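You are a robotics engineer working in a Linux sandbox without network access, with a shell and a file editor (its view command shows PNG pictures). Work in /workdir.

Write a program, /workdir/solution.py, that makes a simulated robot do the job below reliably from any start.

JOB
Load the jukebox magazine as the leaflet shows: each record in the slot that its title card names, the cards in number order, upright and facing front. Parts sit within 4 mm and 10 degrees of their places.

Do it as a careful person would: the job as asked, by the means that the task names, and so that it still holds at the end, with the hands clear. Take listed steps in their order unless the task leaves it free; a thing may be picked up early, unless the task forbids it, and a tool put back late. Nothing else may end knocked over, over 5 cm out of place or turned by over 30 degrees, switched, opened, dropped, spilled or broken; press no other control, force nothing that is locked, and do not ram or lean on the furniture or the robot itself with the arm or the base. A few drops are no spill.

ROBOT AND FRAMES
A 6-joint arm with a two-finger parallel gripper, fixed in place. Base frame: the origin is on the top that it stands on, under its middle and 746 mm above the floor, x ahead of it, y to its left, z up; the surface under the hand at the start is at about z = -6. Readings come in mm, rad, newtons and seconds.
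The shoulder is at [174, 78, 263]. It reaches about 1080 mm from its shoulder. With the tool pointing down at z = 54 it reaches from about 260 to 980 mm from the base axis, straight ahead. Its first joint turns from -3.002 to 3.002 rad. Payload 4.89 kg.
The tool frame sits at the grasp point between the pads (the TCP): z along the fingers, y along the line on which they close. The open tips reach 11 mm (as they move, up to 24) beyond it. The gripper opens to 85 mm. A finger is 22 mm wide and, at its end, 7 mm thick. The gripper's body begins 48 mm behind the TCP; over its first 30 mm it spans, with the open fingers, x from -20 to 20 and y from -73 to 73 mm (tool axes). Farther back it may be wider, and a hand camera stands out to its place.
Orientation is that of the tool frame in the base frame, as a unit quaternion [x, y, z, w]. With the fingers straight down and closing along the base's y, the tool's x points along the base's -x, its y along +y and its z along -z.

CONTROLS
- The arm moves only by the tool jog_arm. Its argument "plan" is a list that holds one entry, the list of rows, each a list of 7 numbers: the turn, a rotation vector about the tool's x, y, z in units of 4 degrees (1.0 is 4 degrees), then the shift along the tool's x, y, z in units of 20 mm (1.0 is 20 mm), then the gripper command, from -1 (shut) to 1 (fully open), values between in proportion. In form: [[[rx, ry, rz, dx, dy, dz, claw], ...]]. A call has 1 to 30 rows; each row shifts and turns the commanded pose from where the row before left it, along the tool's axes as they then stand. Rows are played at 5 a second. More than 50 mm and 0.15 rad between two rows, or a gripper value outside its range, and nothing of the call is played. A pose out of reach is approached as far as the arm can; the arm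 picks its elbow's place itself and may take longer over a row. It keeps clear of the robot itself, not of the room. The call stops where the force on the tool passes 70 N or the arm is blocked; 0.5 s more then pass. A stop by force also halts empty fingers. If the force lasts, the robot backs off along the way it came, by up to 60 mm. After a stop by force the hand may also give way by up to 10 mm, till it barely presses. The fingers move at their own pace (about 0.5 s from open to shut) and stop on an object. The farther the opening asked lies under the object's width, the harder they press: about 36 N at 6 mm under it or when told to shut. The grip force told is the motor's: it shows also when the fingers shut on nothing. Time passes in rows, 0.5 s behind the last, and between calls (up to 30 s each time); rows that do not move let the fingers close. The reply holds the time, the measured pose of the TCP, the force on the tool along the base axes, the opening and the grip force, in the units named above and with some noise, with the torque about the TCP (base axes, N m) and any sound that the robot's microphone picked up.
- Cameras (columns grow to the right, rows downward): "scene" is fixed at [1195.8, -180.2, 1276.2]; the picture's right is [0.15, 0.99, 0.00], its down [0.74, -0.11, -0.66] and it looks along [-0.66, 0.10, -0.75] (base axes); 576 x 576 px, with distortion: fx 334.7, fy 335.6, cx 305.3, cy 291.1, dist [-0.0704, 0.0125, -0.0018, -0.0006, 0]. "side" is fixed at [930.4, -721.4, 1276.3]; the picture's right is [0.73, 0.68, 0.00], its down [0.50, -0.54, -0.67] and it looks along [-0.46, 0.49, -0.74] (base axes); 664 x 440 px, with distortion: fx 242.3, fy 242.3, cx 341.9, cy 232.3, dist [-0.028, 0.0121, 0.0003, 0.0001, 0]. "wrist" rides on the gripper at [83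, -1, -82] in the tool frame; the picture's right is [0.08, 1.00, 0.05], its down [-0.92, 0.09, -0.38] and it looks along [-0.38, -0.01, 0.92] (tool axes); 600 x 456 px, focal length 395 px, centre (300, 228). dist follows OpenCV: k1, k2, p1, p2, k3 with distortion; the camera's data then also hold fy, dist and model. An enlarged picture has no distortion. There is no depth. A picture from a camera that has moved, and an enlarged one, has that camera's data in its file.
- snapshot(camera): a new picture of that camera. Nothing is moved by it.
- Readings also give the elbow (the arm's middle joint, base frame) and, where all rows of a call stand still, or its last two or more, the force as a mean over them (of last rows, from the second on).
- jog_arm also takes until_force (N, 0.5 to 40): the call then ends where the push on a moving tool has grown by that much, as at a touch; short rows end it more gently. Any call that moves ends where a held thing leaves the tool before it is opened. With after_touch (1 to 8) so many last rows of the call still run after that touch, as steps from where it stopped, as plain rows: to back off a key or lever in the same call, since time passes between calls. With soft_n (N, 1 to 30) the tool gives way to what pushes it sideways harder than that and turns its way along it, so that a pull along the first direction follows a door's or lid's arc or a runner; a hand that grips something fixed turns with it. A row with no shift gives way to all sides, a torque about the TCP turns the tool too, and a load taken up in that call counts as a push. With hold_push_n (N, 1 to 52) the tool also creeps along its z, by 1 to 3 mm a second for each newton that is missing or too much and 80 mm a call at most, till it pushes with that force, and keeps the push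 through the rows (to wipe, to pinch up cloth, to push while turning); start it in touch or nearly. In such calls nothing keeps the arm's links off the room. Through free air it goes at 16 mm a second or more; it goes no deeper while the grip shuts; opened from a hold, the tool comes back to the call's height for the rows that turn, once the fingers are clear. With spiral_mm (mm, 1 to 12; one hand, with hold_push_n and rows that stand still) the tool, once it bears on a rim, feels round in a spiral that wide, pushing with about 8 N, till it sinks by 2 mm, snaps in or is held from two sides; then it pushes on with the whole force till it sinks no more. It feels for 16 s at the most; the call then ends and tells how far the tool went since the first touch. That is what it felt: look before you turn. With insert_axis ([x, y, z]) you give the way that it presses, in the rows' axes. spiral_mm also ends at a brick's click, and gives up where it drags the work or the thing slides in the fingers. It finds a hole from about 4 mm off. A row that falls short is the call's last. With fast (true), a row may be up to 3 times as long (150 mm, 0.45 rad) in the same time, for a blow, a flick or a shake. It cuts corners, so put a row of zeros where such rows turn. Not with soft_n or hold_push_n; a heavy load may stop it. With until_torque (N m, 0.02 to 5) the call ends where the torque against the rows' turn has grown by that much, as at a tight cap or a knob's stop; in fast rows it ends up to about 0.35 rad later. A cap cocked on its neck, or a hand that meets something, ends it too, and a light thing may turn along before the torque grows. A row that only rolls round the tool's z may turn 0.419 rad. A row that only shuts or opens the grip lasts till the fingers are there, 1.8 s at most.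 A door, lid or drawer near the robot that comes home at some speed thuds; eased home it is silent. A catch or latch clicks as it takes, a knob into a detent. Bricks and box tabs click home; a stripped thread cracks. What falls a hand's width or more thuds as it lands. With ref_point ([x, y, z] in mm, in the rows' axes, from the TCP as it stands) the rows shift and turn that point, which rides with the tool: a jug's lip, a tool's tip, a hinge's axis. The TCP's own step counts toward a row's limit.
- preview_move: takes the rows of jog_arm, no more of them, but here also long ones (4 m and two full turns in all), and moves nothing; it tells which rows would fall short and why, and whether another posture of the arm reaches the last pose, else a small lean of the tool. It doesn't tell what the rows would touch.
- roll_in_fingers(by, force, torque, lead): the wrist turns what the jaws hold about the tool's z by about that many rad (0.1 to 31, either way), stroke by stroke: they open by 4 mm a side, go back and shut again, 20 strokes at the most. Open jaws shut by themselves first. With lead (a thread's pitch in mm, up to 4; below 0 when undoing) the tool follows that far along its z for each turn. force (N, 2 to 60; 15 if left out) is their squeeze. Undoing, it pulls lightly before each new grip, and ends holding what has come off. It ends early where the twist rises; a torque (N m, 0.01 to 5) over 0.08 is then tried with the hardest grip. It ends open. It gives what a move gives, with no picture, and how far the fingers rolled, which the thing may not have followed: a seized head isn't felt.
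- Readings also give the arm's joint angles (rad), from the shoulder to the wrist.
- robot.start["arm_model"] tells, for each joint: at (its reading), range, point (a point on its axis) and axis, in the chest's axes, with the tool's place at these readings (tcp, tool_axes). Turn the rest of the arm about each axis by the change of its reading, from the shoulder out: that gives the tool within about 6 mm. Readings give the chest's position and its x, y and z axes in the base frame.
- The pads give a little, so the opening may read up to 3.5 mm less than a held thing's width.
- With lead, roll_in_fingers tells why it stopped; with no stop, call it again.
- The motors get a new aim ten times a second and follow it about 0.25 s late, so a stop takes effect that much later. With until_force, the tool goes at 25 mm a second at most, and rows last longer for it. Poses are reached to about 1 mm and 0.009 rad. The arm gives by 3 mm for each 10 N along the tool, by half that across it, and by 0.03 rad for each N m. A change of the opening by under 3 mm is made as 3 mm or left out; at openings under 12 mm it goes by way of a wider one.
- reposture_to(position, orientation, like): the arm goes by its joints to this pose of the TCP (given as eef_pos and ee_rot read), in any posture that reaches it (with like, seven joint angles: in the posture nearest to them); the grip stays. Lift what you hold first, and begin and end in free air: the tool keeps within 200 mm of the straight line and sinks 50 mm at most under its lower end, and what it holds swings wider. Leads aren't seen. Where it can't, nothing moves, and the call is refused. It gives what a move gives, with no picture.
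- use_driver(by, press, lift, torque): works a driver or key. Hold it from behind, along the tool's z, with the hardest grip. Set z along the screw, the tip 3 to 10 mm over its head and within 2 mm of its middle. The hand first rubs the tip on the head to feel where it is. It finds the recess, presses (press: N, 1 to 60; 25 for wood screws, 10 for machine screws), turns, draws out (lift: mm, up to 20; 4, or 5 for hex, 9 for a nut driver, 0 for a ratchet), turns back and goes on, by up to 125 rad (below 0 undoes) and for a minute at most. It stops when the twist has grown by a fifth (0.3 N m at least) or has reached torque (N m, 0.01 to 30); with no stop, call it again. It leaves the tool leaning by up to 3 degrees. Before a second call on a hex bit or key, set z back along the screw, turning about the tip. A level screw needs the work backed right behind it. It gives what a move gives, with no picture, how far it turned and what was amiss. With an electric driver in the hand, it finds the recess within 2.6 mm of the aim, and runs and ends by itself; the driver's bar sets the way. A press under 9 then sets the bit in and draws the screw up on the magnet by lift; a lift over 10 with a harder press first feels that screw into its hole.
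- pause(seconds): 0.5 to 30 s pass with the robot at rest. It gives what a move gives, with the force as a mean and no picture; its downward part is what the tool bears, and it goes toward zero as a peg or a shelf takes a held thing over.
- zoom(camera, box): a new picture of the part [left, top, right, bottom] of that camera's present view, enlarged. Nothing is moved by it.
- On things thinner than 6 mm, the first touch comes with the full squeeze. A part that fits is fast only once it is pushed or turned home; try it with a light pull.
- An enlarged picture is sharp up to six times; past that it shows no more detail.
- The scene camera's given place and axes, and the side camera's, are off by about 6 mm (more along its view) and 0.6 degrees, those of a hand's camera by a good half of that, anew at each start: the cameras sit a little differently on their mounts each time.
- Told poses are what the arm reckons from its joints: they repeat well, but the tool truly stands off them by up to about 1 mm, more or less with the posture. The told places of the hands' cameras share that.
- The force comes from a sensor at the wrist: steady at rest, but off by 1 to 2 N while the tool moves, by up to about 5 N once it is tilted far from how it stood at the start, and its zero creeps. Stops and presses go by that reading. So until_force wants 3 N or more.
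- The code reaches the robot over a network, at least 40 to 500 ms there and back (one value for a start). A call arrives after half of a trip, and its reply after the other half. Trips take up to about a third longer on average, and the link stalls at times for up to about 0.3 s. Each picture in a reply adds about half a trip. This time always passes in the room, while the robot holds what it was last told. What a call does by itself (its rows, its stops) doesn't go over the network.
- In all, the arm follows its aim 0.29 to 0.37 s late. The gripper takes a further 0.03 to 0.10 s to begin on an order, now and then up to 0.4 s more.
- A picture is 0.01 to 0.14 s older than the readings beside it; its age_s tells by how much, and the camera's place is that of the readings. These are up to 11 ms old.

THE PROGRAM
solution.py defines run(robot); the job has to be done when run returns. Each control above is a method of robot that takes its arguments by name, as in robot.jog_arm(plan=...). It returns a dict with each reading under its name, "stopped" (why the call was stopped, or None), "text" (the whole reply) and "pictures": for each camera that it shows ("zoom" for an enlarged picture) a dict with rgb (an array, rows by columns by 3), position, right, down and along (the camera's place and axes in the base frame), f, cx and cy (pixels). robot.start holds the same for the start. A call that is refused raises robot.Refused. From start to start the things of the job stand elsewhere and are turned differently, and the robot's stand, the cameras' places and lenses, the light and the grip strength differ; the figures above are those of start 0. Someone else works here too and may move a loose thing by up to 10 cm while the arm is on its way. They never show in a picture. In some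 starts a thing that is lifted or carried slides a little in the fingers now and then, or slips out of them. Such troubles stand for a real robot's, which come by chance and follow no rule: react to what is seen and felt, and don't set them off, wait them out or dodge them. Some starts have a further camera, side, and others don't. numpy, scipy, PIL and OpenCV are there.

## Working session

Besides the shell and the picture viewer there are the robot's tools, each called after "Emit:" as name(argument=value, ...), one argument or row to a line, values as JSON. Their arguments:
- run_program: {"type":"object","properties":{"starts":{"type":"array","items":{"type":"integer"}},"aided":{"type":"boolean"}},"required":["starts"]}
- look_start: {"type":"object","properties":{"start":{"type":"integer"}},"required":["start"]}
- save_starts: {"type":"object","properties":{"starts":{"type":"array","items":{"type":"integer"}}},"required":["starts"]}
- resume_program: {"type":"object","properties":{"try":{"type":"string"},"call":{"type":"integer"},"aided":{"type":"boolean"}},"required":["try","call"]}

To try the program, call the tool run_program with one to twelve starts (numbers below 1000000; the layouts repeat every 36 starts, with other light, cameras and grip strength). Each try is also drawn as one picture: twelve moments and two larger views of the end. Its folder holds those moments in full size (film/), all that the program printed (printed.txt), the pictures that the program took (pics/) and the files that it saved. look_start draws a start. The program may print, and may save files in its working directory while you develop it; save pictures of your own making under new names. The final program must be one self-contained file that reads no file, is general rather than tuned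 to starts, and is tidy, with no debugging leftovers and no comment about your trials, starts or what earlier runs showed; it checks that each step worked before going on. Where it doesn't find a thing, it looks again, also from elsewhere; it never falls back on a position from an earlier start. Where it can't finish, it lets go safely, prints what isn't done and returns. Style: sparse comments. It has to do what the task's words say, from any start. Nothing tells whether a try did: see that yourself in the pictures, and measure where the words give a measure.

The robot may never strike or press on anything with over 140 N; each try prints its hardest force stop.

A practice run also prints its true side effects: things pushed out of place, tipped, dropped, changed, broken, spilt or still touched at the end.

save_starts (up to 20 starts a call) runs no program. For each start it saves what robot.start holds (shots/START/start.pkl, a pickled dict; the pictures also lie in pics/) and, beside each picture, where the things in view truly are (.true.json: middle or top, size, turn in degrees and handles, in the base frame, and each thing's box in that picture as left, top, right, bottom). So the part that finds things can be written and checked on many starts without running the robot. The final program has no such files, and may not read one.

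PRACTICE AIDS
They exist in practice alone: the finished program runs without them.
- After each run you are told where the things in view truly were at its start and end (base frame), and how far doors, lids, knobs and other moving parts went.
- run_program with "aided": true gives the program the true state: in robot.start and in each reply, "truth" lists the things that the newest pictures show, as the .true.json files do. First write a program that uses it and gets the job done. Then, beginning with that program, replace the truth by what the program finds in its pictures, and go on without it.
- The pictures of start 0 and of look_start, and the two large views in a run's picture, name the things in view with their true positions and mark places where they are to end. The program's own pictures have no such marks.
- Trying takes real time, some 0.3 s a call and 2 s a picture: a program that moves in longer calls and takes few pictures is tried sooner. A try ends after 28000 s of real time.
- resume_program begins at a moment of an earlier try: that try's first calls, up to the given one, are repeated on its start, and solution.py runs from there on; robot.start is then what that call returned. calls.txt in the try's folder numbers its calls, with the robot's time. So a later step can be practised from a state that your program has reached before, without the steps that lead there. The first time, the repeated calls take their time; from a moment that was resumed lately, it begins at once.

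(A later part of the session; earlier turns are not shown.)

Emit:
run_program(
  starts=[3023,3024,3025,3026,3027,3028,3029,3030,3031,3032,3033,3034],
)

```text
start 3023: the program ran to its end; ended at 671 s after 420 calls; force stops 0; side effects: none; picture: runs/065_start3023/film.png
truly, at the start (base frame, mm): red record middle [364.0, -760.0, 97.0], turned 96.0 degrees; red title card middle [320.0, -271.0, 20.0], turned 96.0 degrees; yellow record middle [491.0, -778.0, 97.0], turned 96.0 degrees; yellow title card middle [421.0, -153.0, 20.0], turned 96.0 degrees; green record middle [280.0, -748.0, 97.0], turned 96.0 degrees; green title card middle [376.0, -265.0, 20.0], turned 96.0 degrees; blue record middle [406.0, -766.0, 97.0], turned 96.0 degrees; blue title card middle [309.0, -164.0, 20.0], turned 96.0 degrees; orange record middle [323.0, -754.0, 97.0], turned 96.0 degrees; orange title card middle [365.0, -158.0, 20.0], turned 96.0 degrees; purple record middle [448.0, -772.0, 97.0], turned 96.0 degrees; purple title card middle [432.0, -259.0, 20.0], turned 96.0 degrees; record magazine middle [353.0, -485.0, 25.0], turned 96.0 degrees
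truly, at the end (base frame, mm): red record middle [318.0, -601.0, 97.0], turned 6.0 degrees; red title card middle [431.0, -569.0, 47.0], turned 96.0 degrees; yellow record middle [313.0, -551.0, 97.0], turned 6.0 degrees; yellow title card middle [420.0, -479.0, 47.0], turned 96.0 degrees; green record middle [311.0, -525.0, 97.0], turned 6.0 degrees; green title card middle [411.0, -388.0, 47.0], turned 96.0 degrees; blue record middle [305.0, -476.0, 97.0], turned 6.0 degrees; blue title card middle [471.0, -565.0, 22.0], turned 96.0 degrees; orange record middle [300.0, -430.0, 97.0], turned 6.0 degrees; orange title card middle [461.0, -474.0, 22.0], turned 96.0 degrees; purple record middle [295.0, -380.0, 97.0], turned 6.0 degrees; purple title card middle [452.0, -384.0, 22.0], turned 96.0 degrees; record magazine middle [353.0, -485.0, 25.0], turned 96.0 degrees

start 3024: the program ran to its end; ended at 739 s after 406 calls; force stops 0; side effects: none; picture: runs/065_start3024/film.png
truly, at the start (base frame, mm): red record middle [756.0, -406.0, 93.0], turned 129.0 degrees; red title card middle [449.0, -18.0, 20.0], turned 129.0 degrees; yellow record middle [865.0, -355.0, 93.0], turned 129.0 degrees; yellow title card middle [468.0, 128.0, 20.0], turned 129.0 degrees; green record middle [683.0, -440.0, 93.0], turned 129.0 degrees; green title card middle [490.0, 15.0, 20.0], turned 129.0 degrees; blue record middle [792.0, -389.0, 93.0], turned 129.0 degrees; blue title card middle [385.0, 60.0, 20.0], turned 129.0 degrees; orange record middle [718.0, -424.0, 93.0], turned 129.0 degrees; orange title card middle [427.0, 94.0, 20.0], turned 129.0 degrees; purple record middle [828.0, -372.0, 93.0], turned 129.0 degrees; purple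 title card middle [532.0, 49.0, 20.0], turned 129.0 degrees; magazine leaflet middle [460.0, -414.0, 121.0], turned 119.0 degrees; record magazine middle [603.0, -179.0, 25.0], turned 118.0 degrees
truly, at the end (base frame, mm): red record middle [614.0, -295.0, 93.0], turned 28.0 degrees; red title card middle [700.0, -226.0, 46.0], turned 118.0 degrees; yellow record middle [591.0, -252.0, 92.0], turned 28.0 degrees; yellow title card middle [659.0, -150.0, 46.0], turned 118.0 degrees; green record middle [579.0, -229.0, 93.0], turned 28.0 degrees; green title card middle [619.0, -74.0, 46.0], turned 118.0 degrees; blue record middle [559.0, -190.0, 93.0], turned 28.0 degrees; blue title card middle [734.0, -207.0, 22.0], turned 118.0 degrees; orange record middle [536.0, -149.0, 92.0], turned 28.0 degrees; orange title card middle [694.0, -132.0, 22.0], turned 118.0 degrees; purple record middle [514.0, -107.0, 92.0], turned 28.0 degrees; purple title card middle [654.0, -56.0, 22.0], turned 118.0 degrees; record magazine middle [603.0, -179.0, 25.0], turned 118.0 degrees

start 3025: the program ran to its end; ended at 655 s after 449 calls; force stops 0; side effects: none; picture: runs/065_start3025/film.png
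truly, at the start (base frame, mm): red record middle [742.0, -210.0, 98.0], turned 141.0 degrees; red title card middle [362.0, 104.0, 24.0], turned 141.0 degrees; yellow record middle [841.0, -136.0, 98.0], turned 141.0 degrees; yellow title card middle [351.0, 255.0, 24.0], turned 141.0 degrees; green record middle [675.0, -261.0, 98.0], turned 141.0 degrees; green title card middle [397.0, 147.0, 24.0], turned 141.0 degrees; blue record middle [775.0, -186.0, 98.0], turned 141.0 degrees; blue title card middle [281.0, 170.0, 24.0], turned 141.0 degrees; orange record middle [708.0, -236.0, 98.0], turned 141.0 degrees; orange title card middle [316.0, 212.0, 24.0], turned 141.0 degrees; purple record middle [807.0, -161.0, 98.0], turned 141.0 degrees; purple title card middle [431.0, 189.0, 24.0], turned 141.0 degrees
truly, at the end (base frame, mm): red record middle [605.0, -124.0, 98.0], turned 49.0 degrees; red title card middle [660.0, -25.0, 50.0], turned 139.0 degrees; yellow record middle [566.0, -91.0, 98.0], turned 49.0 degrees; yellow title card middle [595.0, 34.0, 50.0], turned 139.0 degrees; green record middle [548.0, -75.0, 98.0], turned 49.0 degrees; green title card middle [527.0, 89.0, 50.0], turned 139.0 degrees; blue record middle [512.0, -44.0, 98.0], turned 49.0 degrees; blue title card middle [688.0, 6.0, 26.0], turned 139.0 degrees; orange record middle [476.0, -13.0, 98.0], turned 49.0 degrees; orange title card middle [620.0, 62.0, 26.0], turned 139.0 degrees; purple record middle [440.0, 18.0, 98.0], turned 49.0 degrees; purple title card middle [552.0, 120.0, 26.0], turned 139.0 degrees; record magazine middle [551.0, -17.0, 29.0], turned 139.0 degrees
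yellow record: it slipped out of the fingers

start 3026: the program ran to its end; ended at 2381 s after 1245 calls; force stops 0; side effects: none; picture: runs/065_start3026/film.png
truly, at the start (base frame, mm): red record middle [287.0, -821.0, 103.0], turned 90.0 degrees; red title card middle [294.0, -332.0, 23.0], turned 90.0 degrees; yellow record middle [416.0, -855.0, 103.0], turned 90.0 degrees; yellow title card middle [412.0, -222.0, 23.0], turned 90.0 degrees; green record middle [201.0, -799.0, 103.0], turned 90.0 degrees; green title card middle [353.0, -333.0, 23.0], turned 90.0 degrees; blue record middle [330.0, -832.0, 103.0], turned 90.0 degrees; blue title card middle [295.0, -221.0, 23.0], turned 90.0 degrees; orange record middle [245.0, -810.0, 103.0], turned 90.0 degrees; orange title card middle [353.0, -221.0, 23.0], turned 90.0 degrees; purple record middle [372.0, -843.0, 103.0], turned 90.0 degrees; purple title card middle [412.0, -333.0, 23.0], turned 90.0 degrees
truly, at the end (base frame, mm): red record middle [252.0, -664.0, 103.0], turned -7.0 degrees; red title card middle [372.0, -656.0, 51.0], turned 83.0 degrees; yellow record middle [258.0, -612.0, 103.0], turned 174.0 degrees; yellow title card middle [383.0, -563.0, 51.0], turned 83.0 degrees; green record middle [261.0, -586.0, 103.0], turned -7.0 degrees; green title card middle [394.0, -469.0, 51.0], turned 83.0 degrees; blue record middle [267.0, -534.0, 103.0], turned -6.0 degrees; blue title card middle [415.0, -661.0, 25.0], turned 83.0 degrees; orange record middle [273.0, -484.0, 103.0], turned -6.0 degrees; orange title card middle [426.0, -568.0, 25.0], turned 83.0 degrees; purple record middle [279.0, -434.0, 103.0], turned -7.0 degrees; purple title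 card middle [437.0, -474.0, 25.0], turned 83.0 degrees; record magazine middle [314.0, -554.0, 29.0], turned 83.0 degrees
red record: it slipped out of the fingers
red card: it slipped out of the fingers
red card: it slipped out of the fingers
red card: it slipped out of the fingers
red card: it is no longer where it was
orange card: it slipped out of the fingers
purple card: it slipped out of the fingers

start 3027: the program ran to its end; ended at 723 s after 432 calls; force stops 0; side effects: none; picture: runs/065_start3027/film.png
truly, at the start (base frame, mm): red record middle [279.0, -755.0, 103.0], turned 85.0 degrees; red title card middle [321.0, -268.0, 23.0], turned 85.0 degrees; yellow record middle [404.0, -798.0, 103.0], turned 85.0 degrees; yellow title card middle [448.0, -167.0, 23.0], turned 85.0 degrees; green record middle [194.0, -726.0, 103.0], turned 85.0 degrees; green title card middle [380.0, -273.0, 23.0], turned 85.0 degrees; blue record middle [320.0, -769.0, 103.0], turned 85.0 degrees; blue title card middle [330.0, -157.0, 23.0], turned 85.0 degrees; orange record middle [362.0, -784.0, 103.0], turned -95.0 degrees; orange title card middle [389.0, -162.0, 23.0], turned 85.0 degrees; purple record middle [236.0, -741.0, 103.0], turned -95.0 degrees; purple title card middle [439.0, -278.0, 23.0], turned 85.0 degrees
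truly, at the end (base frame, mm): red record middle [258.0, -598.0, 103.0], turned -10.0 degrees; red title card middle [379.0, -598.0, 51.0], turned 80.0 degrees; yellow record middle [267.0, -546.0, 103.0], turned -10.0 degrees; yellow title card middle [397.0, -507.0, 51.0], turned 80.0 degrees; green record middle [272.0, -522.0, 103.0], turned -11.0 degrees; green title card middle [412.0, -414.0, 51.0], turned 80.0 degrees; blue record middle [281.0, -470.0, 103.0], turned -10.0 degrees; blue title card middle [422.0, -607.0, 25.0], turned 80.0 degrees; orange record middle [291.0, -419.0, 103.0], turned 169.0 degrees; orange title card middle [439.0, -515.0, 25.0], turned 80.0 degrees; purple record middle [300.0, -370.0, 103.0], turned 170.0 degrees; purple title card middle [456.0, -422.0, 25.0], turned 80.0 degrees; record magazine middle [327.0, -493.0, 28.0], turned 80.0 degrees

start 3028: the program ran to its end; ended at 662 s after 434 calls; force stops 0; side effects: none; picture: runs/065_start3028/film.png
truly, at the start (base frame, mm): red record middle [736.0, -356.0, 93.0], turned 133.0 degrees; red title card middle [401.0, 6.0, 19.0], turned 133.0 degrees; yellow record middle [845.0, -294.0, 93.0], turned 133.0 degrees; yellow title card middle [409.0, 157.0, 19.0], turned 133.0 degrees; green record middle [664.0, -396.0, 93.0], turned 133.0 degrees; green title card middle [441.0, 44.0, 19.0], turned 133.0 degrees; blue record middle [772.0, -335.0, 93.0], turned 133.0 degrees; blue title card middle [330.0, 82.0, 19.0], turned 133.0 degrees; orange record middle [700.0, -376.0, 93.0], turned 133.0 degrees; orange title card middle [370.0, 120.0, 19.0], turned 133.0 degrees; purple record middle [808.0, -315.0, 93.0], turned 133.0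 degrees; purple title card middle [481.0, 82.0, 19.0], turned 133.0 degrees; record magazine middle [576.0, -135.0, 24.0], turned 127.0 degrees
truly, at the end (base frame, mm): red record middle [605.0, -248.0, 93.0], turned 37.0 degrees; red title card middle [682.0, -164.0, 45.0], turned 127.0 degrees; yellow record middle [576.0, -210.0, 93.0], turned 37.0 degrees; yellow title card middle [629.0, -95.0, 45.0], turned 127.0 degrees; green record middle [561.0, -192.0, 93.0], turned 37.0 degrees; green title card middle [574.0, -26.0, 45.0], turned 127.0 degrees; blue record middle [533.0, -155.0, 93.0], turned 37.0 degrees; blue title card middle [714.0, -141.0, 21.0], turned 127.0 degrees; orange record middle [504.0, -116.0, 93.0], turned 37.0 degrees; orange title card middle [661.0, -71.0, 21.0], turned 127.0 degrees; purple record middle [474.0, -77.0, 93.0], turned 37.0 degrees; purple title card middle [606.0, -2.0, 21.0], turned 127.0 degrees; record magazine middle [576.0, -135.0, 24.0], turned 127.0 degrees

start 3029: the program ran to its end; ended at 823 s after 443 calls; force stops 0; side effects: none; picture: runs/065_start3029/film.png
truly, at the start (base frame, mm): red record middle [744.0, -330.0, 97.0], turned 133.0 degrees; red title card middle [408.0, 33.0, 24.0], turned 133.0 degrees; yellow record middle [849.0, -271.0, 97.0], turned 133.0 degrees; yellow title card middle [417.0, 181.0, 24.0], turned 133.0 degrees; green record middle [673.0, -370.0, 97.0], turned 133.0 degrees; green title card middle [447.0, 70.0, 24.0], turned 133.0 degrees; blue record middle [779.0, -310.0, 97.0], turned 133.0 degrees; blue title card middle [339.0, 107.0, 24.0], turned 133.0 degrees; orange record middle [708.0, -350.0, 97.0], turned 133.0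 degrees; orange title card middle [378.0, 144.0, 24.0], turned 133.0 degrees; purple record middle [814.0, -291.0, 97.0], turned 133.0 degrees; purple title card middle [486.0, 107.0, 24.0], turned 133.0 degrees; magazine leaflet middle [323.0, -222.0, 133.0], turned 135.0 degrees
truly, at the end (base frame, mm): red record middle [614.0, -229.0, 97.0], turned 43.0 degrees; red title card middle [680.0, -141.0, 50.0], turned 133.0 degrees; yellow record middle [583.0, -195.0, 97.0], turned 43.0 degrees; yellow title card middle [622.0, -77.0, 50.0], turned 133.0 degrees; green record middle [566.0, -178.0, 97.0], turned 43.0 degrees; green title card middle [562.0, -16.0, 50.0], turned 133.0 degrees; blue record middle [533.0, -143.0, 97.0], turned 43.0 degrees; blue title card middle [709.0, -113.0, 26.0], turned 133.0 degrees; orange record middle [502.0, -110.0, 97.0], turned 43.0 degrees; orange title card middle [651.0, -51.0, 26.0], turned 133.0 degrees; purple record middle [470.0, -75.0, 97.0], turned 43.0 degrees; purple title card middle [591.0, 11.0, 26.0], turned 133.0 degrees; record magazine middle [574.0, -121.0, 29.0], turned 133.0 degrees; magazine leaflet middle [323.0, -222.0, 133.0], turned 135.0 degrees

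start 3030: the program ran to its end; ended at 764 s after 403 calls; force stops 0; side effects: none; picture: runs/065_start3030/film.png
truly, at the start (base frame, mm): red record middle [677.0, -314.0, 103.0], turned 130.0 degrees; red title card middle [366.0, 65.0, 25.0], turned 130.0 degrees; yellow record middle [794.0, -257.0, 103.0], turned 130.0 degrees; yellow title card middle [384.0, 223.0, 25.0], turned 130.0 degrees; green record middle [600.0, -351.0, 103.0], turned 130.0 degrees; green title card middle [410.0, 102.0, 25.0], turned 130.0 degrees; blue record middle [716.0, -294.0, 103.0], turned 130.0 degrees; blue title card middle [296.0, 149.0, 25.0], turned 130.0 degrees; orange record middle [638.0, -332.0, 103.0], turned 130.0 degrees; orange title card middle [340.0, 186.0, 25.0], turned 130.0 degrees; purple record middle [755.0, -275.0, 103.0], turned 130.0 degrees; purple title card middle [454.0, 139.0, 25.0], turned 130.0 degrees; record magazine middle [525.0, -89.0, 30.0], turned 130.0 degrees; magazine leaflet middle [340.0, -270.0, 124.0], turned 127.0 degrees
truly, at the end (base frame, mm): red record middle [559.0, -205.0, 103.0], turned 40.0 degrees; red title card middle [637.0, -117.0, 52.0], turned 130.0 degrees; yellow record middle [528.0, -168.0, 103.0], turned 40.0 degrees; yellow title card middle [579.0, -45.0, 52.0], turned 130.0 degrees; green record middle [511.0, -147.0, 103.0], turned 40.0 degrees; green title card middle [520.0, 26.0, 52.0], turned 130.0 degrees; blue record middle [480.0, -111.0, 103.0], turned 40.0 degrees; blue title card middle [670.0, -89.0, 27.0], turned 130.0 degrees; orange record middle [447.0, -71.0, 103.0], turned 40.0 degrees; orange title card middle [610.0, -19.0, 27.0], turned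 130.0 degrees; purple record middle [416.0, -33.0, 103.0], turned 40.0 degrees; purple title card middle [551.0, 52.0, 27.0], turned 130.0 degrees; record magazine middle [525.0, -89.0, 30.0], turned 130.0 degrees

start 3031: the program ran to its end; ended at 619 s after 419 calls; force stops 0; side effects: none; picture: runs/065_start3031/film.png
truly, at the start (base frame, mm): red record middle [782.0, -378.0, 100.0], turned 133.0 degrees; red title card middle [450.0, -13.0, 26.0], turned 133.0 degrees; yellow record middle [891.0, -317.0, 100.0], turned 133.0 degrees; yellow title card middle [460.0, 138.0, 26.0], turned 133.0 degrees; green record middle [711.0, -417.0, 100.0], turned 133.0 degrees; green title card middle [491.0, 25.0, 26.0], turned 133.0 degrees; blue record middle [819.0, -357.0, 100.0], turned 133.0 degrees; blue title card middle [380.0, 63.0, 26.0], turned 133.0 degrees; orange record middle [747.0, -397.0, 100.0], turned 133.0 degrees; orange title card middle [420.0, 101.0, 26.0], turned 133.0 degrees; purple record middle [855.0, -337.0, 100.0], turned 133.0 degrees; purple title card middle [531.0, 62.0, 26.0], turned 133.0 degrees; record magazine middle [613.0, -158.0, 31.0], turned 119.0 degrees; magazine leaflet middle [359.0, -322.0, 131.0], turned 126.0 degrees
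truly, at the end (base frame, mm): red record middle [625.0, -274.0, 100.0], turned 29.0 degrees; red title card middle [712.0, -203.0, 52.0], turned 119.0 degrees; yellow record middle [602.0, -233.0, 100.0], turned 29.0 degrees; yellow title card middle [671.0, -126.0, 52.0], turned 119.0 degrees; green record middle [589.0, -210.0, 100.0], turned 29.0 degrees; green title card middle [627.0, -50.0, 52.0], turned 119.0 degrees; blue record middle [568.0, -170.0, 100.0], turned 29.0 degrees; blue title card middle [749.0, -184.0, 28.0], turned 119.0 degrees; orange record middle [544.0, -127.0, 100.0], turned 29.0 degrees; orange title card middle [706.0, -107.0, 28.0], turned 119.0 degrees; purple record middle [522.0, -87.0, 100.0], turned 29.0 degrees; purple title card middle [664.0, -31.0, 28.0], turned 119.0 degrees; record magazine middle [613.0, -158.0, 31.0], turned 119.0 degrees

start 3032: the program ran to its end; ended at 800 s after 407 calls; force stops 0; side effects: none; picture: runs/065_start3032/film.png
truly, at the start (base frame, mm): red record middle [809.0, 156.0, 88.0], turned 176.0 degrees; red title card middle [313.0, 193.0, 19.0], turned 176.0 degrees; yellow record middle [843.0, 265.0, 88.0], turned 176.0 degrees; yellow title card middle [223.0, 301.0, 19.0], turned 176.0 degrees; green record middle [786.0, 83.0, 88.0], turned 176.0 degrees; green title card middle [316.0, 244.0, 19.0], turned 176.0 degrees; blue record middle [820.0, 192.0, 88.0], turned 176.0 degrees; blue title card middle [217.0, 199.0, 19.0], turned 176.0 degrees; orange record middle [797.0, 119.0, 88.0], turned 176.0 degrees; orange title card middle [220.0, 250.0, 19.0], turned 176.0 degrees; purple record middle [832.0, 228.0, 88.0], turned 176.0 degrees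; purple title card middle [319.0, 295.0, 19.0], turned 176.0 degrees; record magazine middle [548.0, 207.0, 24.0], turned 168.0 degrees; magazine leaflet middle [571.0, -129.0, 128.0], turned 171.0 degrees
truly, at the end (base frame, mm): red record middle [638.0, 145.0, 88.0], turned 78.0 degrees; red title card middle [640.0, 249.0, 43.0], turned 168.0 degrees; yellow record middle [595.0, 154.0, 88.0], turned 78.0 degrees; yellow title card middle [561.0, 266.0, 43.0], turned 168.0 degrees; green record middle [572.0, 159.0, 88.0], turned 78.0 degrees; green title card middle [481.0, 283.0, 43.0], turned 168.0 degrees; blue record middle [529.0, 168.0, 88.0], turned 78.0 degrees; blue title card middle [649.0, 286.0, 21.0], turned 168.0 degrees; orange record middle [483.0, 178.0, 88.0], turned 78.0 degrees; orange title card middle [568.0, 302.0, 21.0], turned 168.0 degrees; purple record middle [442.0, 186.0, 88.0], turned 78.0 degrees; purple title card middle [489.0, 319.0, 21.0], turned 168.0 degrees; record magazine middle [548.0, 207.0, 24.0], turned 168.0 degrees

start 3033: the program ran to its end; ended at 866 s after 539 calls; force stops 0; side effects: none; picture: runs/065_start3033/film.png
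truly, at the start (base frame, mm): red record middle [791.0, -348.0, 94.0], turned 134.0 degrees; red title card middle [451.0, 12.0, 22.0], turned 134.0 degrees; yellow record middle [896.0, -287.0, 94.0], turned 134.0 degrees; yellow title card middle [458.0, 159.0, 22.0], turned 134.0 degrees; green record middle [721.0, -388.0, 94.0], turned 134.0 degrees; green title card middle [490.0, 49.0, 22.0], turned 134.0 degrees; blue record middle [826.0, -328.0, 94.0], turned 134.0 degrees; blue title card middle [381.0, 84.0, 22.0], turned 134.0 degrees; orange record middle [755.0, -369.0, 94.0], turned 134.0 degrees; orange title card middle [419.0, 122.0, 22.0], turned 134.0 degrees; purple record middle [860.0, -308.0, 94.0], turned 134.0 degrees; purple title card middle [528.0, 86.0, 22.0], turned 134.0 degrees; record magazine middle [610.0, -127.0, 27.0], turned 139.0 degrees
truly, at the end (base frame, mm): red record middle [660.0, -229.0, 94.0], turned 49.0 degrees; red title card middle [717.0, -133.0, 47.0], turned 139.0 degrees; yellow record middle [625.0, -198.0, 94.0], turned 49.0 degrees; yellow title card middle [653.0, -77.0, 47.0], turned 139.0 degrees; green record middle [608.0, -183.0, 94.0], turned 48.0 degrees; green title card middle [587.0, -22.0, 47.0], turned 139.0 degrees; blue record middle [571.0, -151.0, 94.0], turned 49.0 degrees; blue title card middle [743.0, -104.0, 24.0], turned 139.0 degrees; orange record middle [537.0, -122.0, 94.0], turned 49.0 degrees; orange title card middle [678.0, -49.0, 24.0], turned 139.0 degrees; purple record middle [503.0, -92.0, 94.0], turned 49.0 degrees; purple title card middle [613.0, 7.0, 24.0], turned 139.0 degrees; record magazine middle [610.0, -127.0, 27.0], turned 139.0 degrees
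blue record: it slipped out of the fingers
green card: it slipped out of the fingers

start 3034: the program ran to its end; ended at 721 s after 445 calls; force stops 0; side effects: none; picture: runs/065_start3034/film.png
truly, at the start (base frame, mm): red record middle [352.0, -768.0, 102.0], turned -91.0 degrees; red title card middle [327.0, -264.0, 27.0], turned 89.0 degrees; yellow record middle [432.0, -789.0, 102.0], turned 89.0 degrees; yellow title card middle [440.0, -162.0, 27.0], turned 89.0 degrees; green record middle [232.0, -735.0, 102.0], turned 89.0 degrees; green title card middle [382.0, -265.0, 27.0], turned 89.0 degrees; blue record middle [311.0, -757.0, 102.0], turned -91.0 degrees; blue title card middle [329.0, -160.0, 27.0], turned 89.0 degrees; orange record middle [272.0, -746.0, 102.0], turned 89.0 degrees; orange title card middle [384.0, -161.0, 27.0], turned 89.0 degrees; purple record middle [391.0, -779.0, 102.0], turned 89.0 degrees; purple title card middle [437.0, -267.0, 27.0], turned 89.0 degrees; magazine leaflet middle [68.0, -466.0, 139.0], turned 80.0 degrees
truly, at the end (base frame, mm): red record middle [305.0, -590.0, 102.0], turned -177.0 degrees; red title card middle [415.0, -564.0, 53.0], turned 93.0 degrees; yellow record middle [302.0, -542.0, 102.0], turned 3.0 degrees; yellow title card middle [410.0, -476.0, 53.0], turned 93.0 degrees; green record middle [301.0, -517.0, 102.0], turned 3.0 degrees; green title card middle [406.0, -388.0, 53.0], turned 93.0 degrees; blue record middle [298.0, -468.0, 102.0], turned -177.0 degrees; blue title card middle [455.0, -562.0, 29.0], turned 93.0 degrees; orange record middle [296.0, -422.0, 102.0], turned 3.0 degrees; orange title card middle [450.0, -474.0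, 29.0], turned 93.0 degrees; purple record middle [293.0, -374.0, 102.0], turned 3.0 degrees; purple title card middle [446.0, -385.0, 29.0], turned 93.0 degrees; record magazine middle [345.0, -479.0, 32.0], turned 93.0 degrees
purple card: it slipped out of the fingers
```

```bash
cd /workdir && md5sum solution.py && wc -l solution.py && cat dev/score.py && python3 dev/score.py <<E
3023 318 -601 97 6 431 -569 47 96 313 -551 97 6 420 -479 47 96 311 -525 97 6 411 -388 47 96 305 -476 97 6 471 -565 22 96 300 -430 97 6 461 -474 22 96 295 -380 97 6 452 -384 22 96 353 -485 25 96
3024 614 -295 93 28 700 -226 46 118 591 -252 92 28 659 -150 46 118 579 -229 93 28 619 -74 46 118 559 -190 93 28 734 -207 22 118 536 -149 92 28 694 -132 22 118 514 -107 92 28 654 -56 22 118 603 -179 25 118
3025 605 -124 98 49 660 -25 50 139 566 -91 98 49 595 34 50 139 548 -75 98 49 527 89 50 139 512 -44 98 49 688 6 26 139 476 -13 98 49 620 62 26 139 440 18 98 49 552 120 26 139 551 -17 29 139
3026 252 -664 103 -7 372 -656 51 83 258 -612 103 174 383 -563 51 83 261 -586 103 -7 394 -469 51 83 267 -534 103 -6 415 -661 25 83 273 -484 103 -6 426 -568 25 83 279 -434 103 -7 437 -474 25 83 314 -554 29 83
3027 258 -598 103 -10 379 -598 51 80 267 -546 103 -10 397 -507 51 80 272 -522 103 -11 412 -414 51 80 281 -470 103 -10 422 -607 25 80 291 -419 103 169 439 -515 25 80 300 -370 103 170 456 -422 25 80 327 -493 28 80
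3028 605 -248 93 37 682 -164 45 127 576 -210 93 37 629 -95 45 127 561 -192 93 37 574 -26 45 127 533 -155 93 37 714 -141 21 127 504 -116 93 37 661 -71 21 127 474 -77 93 37 606 -2 21 127 576 -135 24 127
3029 614 -229 97 43 680 -141 50 133 583 -195 97 43 622 -77 50 133 566 -178 97 43 562 -16 50 133 533 -143 97 43 709 -113 26 133 502 -110 97 43 651 -51 26 133 470 -75 97 43 591 11 26 133 574 -121 29 133
3030 559 -205 103 40 637 -117 52 130 528 -168 103 40 579 -45 52 130 511 -147 103 40 520 26 52 130 480 -111 103 40 670 -89 27 130 447 -71 103 40 610 -19 27 130 416 -33 103 40 551 52 27 130 525 -89 30 130
3031 625 -274 100 29 712 -203 52 119 602 -233 100 29 671 -126 52 119 589 -210 100 29 627 -50 52 119 568 -170 100 29 749 -184 28 119 544 -127 100 29 706 -107 28 119 522 -87 100 29 664 -31 28 119 613 -158 31 119
3032 638 145 88 78 640 249 43 168 595 154 88 78 561 266 43 168 572 159 88 78 481 283 43 168 529 168 88 78 649 286 21 168 483 178 88 78 568 302 21 168 442 186 88 78 489 319 21 168 548 207 24 168
3033 660 -229 94 49 717 -133 47 139 625 -198 94 49 653 -77 47 139 608 -183 94 48 587 -22 47 139 571 -151 94 49 743 -104 24 139 537 -122 94 49 678 -49 24 139 503 -92 94 49 613 7 24 139 610 -127 27 139
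3034 305 -590 102 -177 415 -564 53 93 302 -542 102 3 410 -476 53 93 301 -517 102 3 406 -388 53 93 298 -468 102 -177 455 -562 29 93 296 -422 102 3 450 -474 29 93 293 -374 102 3 446 -385 29 93 345 -479 32 93
E
ls runs | tail -14; ls runs/065_start3026
```

```text
0457e186e274a45910e48fa1bda84475  solution.py
1602 solution.py
"""score.py < lines 'start magx magy magz yaw ; 12 x (x y z yaw)' : distance of each part from its place"""
import sys, numpy as np
from scipy.optimize import least_squares
sys.path.insert(0,'/workdir'); import solution as S
N=[1,3,4,6,8,10]
model=np.array([p for n,q in zip(N,S.POCKETS) for p in (S.MARKS[n-1]+[0,85.8,S.RECORD_HEIGHT],q)],float)+[0,-40.2,28.3]
for l in sys.stdin:
    v=np.array(l.split(),float); st,m,P=v[0],v[-4:],v[1:-4].reshape(12,4)
    def res(x): return (P[:,:3]-m[:3])@S.about_z(np.radians(m[3]+x[0]))-x[1]*model
    x=least_squares(lambda x:res(x).ravel(),[0,1],bounds=([-.5,.9],[.5,1.1])).x; d=np.linalg.norm(res(x),axis=1)
    yaw=abs((P[:,3]+[90,0]*6-m[3]+180)%360-180)
    print(int(st),'scale %.3f records %.1f cards %.1f mm, yaw %d'%(x[1],d[::2].max(),d[1::2].max(),yaw.max()), res(x)[d.argmax()].round(1))
3023 scale 1.030 records 2.0 cards 1.4 mm, yaw 0 [ 1.6 -1.1  0.6]
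3024 scale 0.973 records 2.7 cards 1.7 mm, yaw 0 [-2.7  0.   0.6]
3025 scale 0.999 records 2.8 cards 1.5 mm, yaw 0 [-2.8  0.5 -0.2]
3026 scale 1.067 records 1.5 cards 1.3 mm, yaw 179 [1.5 0.4 0.1]
3027 scale 1.073 records 1.9 cards 2.4 mm, yaw 180 [-1.3  1.9  0.8]
3028 scale 0.997 records 1.9 cards 1.3 mm, yaw 0 [-1.7  0.8 -0.1]
3029 scale 0.977 records 1.7 cards 2.1 mm, yaw 0 [-1.1  1.7  0.8]
3030 scale 1.046 records 1.9 cards 1.4 mm, yaw 0 [ 1.9 -0.1  0.5]
3031 scale 0.995 records 2.0 cards 1.6 mm, yaw 0 [1.8 0.7 0.1]
3032 scale 0.924 records 2.2 cards 1.1 mm, yaw 0 [ 2.1 -0.3 -0. ]
3033 scale 0.971 records 2.3 cards 1.7 mm, yaw 1 [ 2.2 -0.6 -0.3]
3034 scale 1.002 records 1.7 cards 1.3 mm, yaw 180 [1.4 0.7 0.6]
064_start33
064_start35
065_start3023
065_start3024
065_start3025
065_start3026
065_start3027
065_start3028
065_start3029
065_start3030
065_start3031
065_start3032
065_start3033
065_start3034
calls.txt
film
film.png
pics
printed.txt
solution.py
```

View /workdir/runs/065_start3026/film.png

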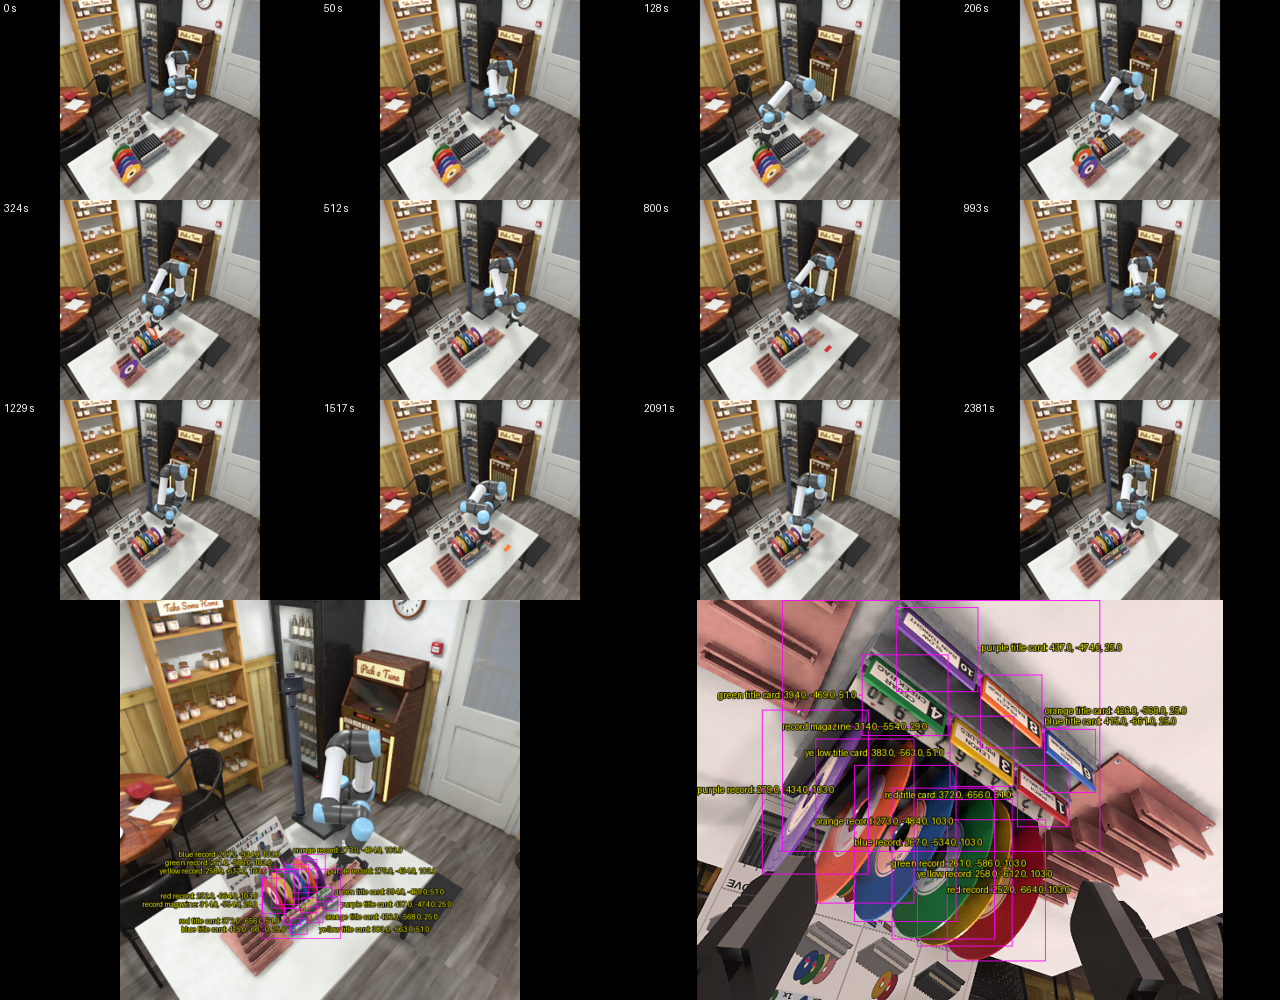

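```bash
cd /workdir && for s in runs/065_*; do echo "== $s"; cmp $s/solution.py solution.py && cat $s/printed.txt; done; grep -n "open(\|pickle\|truth\|imwrite\|\.save" solution.py
```

```text
== runs/065_start3023
== runs/065_start3024
== runs/065_start3025
yellow record: it slipped out of the fingers
== runs/065_start3026
red record: it slipped out of the fingers
red card: it slipped out of the fingers
red card: it slipped out of the fingers
red card: it slipped out of the fingers
red card: it is no longer where it was
orange card: it slipped out of the fingers
purple card: it slipped out of the fingers
== runs/065_start3027
== runs/065_start3028
== runs/065_start3029
== runs/065_start3030
== runs/065_start3031
== runs/065_start3032
== runs/065_start3033
blue record: it slipped out of the fingers
green card: it slipped out of the fingers
== runs/065_start3034
purple card: it slipped out of the fingers
823:    def open(self, opening):
830:        self.open(opening)
837:            self.open(max(felt - 1.6, 0.4))
842:        self.open(self.width + 7)
901:        self.arm.open(85)
909:        self.arm.open(85)
961:        self.arm.open(0)
965:        self.arm.open(85)
1292:        arm.open(grasp.opening)
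1326:        arm.open(put.opening)
1376:        arm.open(9)
1485:        arm.open(0)
1510:        arm.open(8)
1540:                arm.open(9)
```

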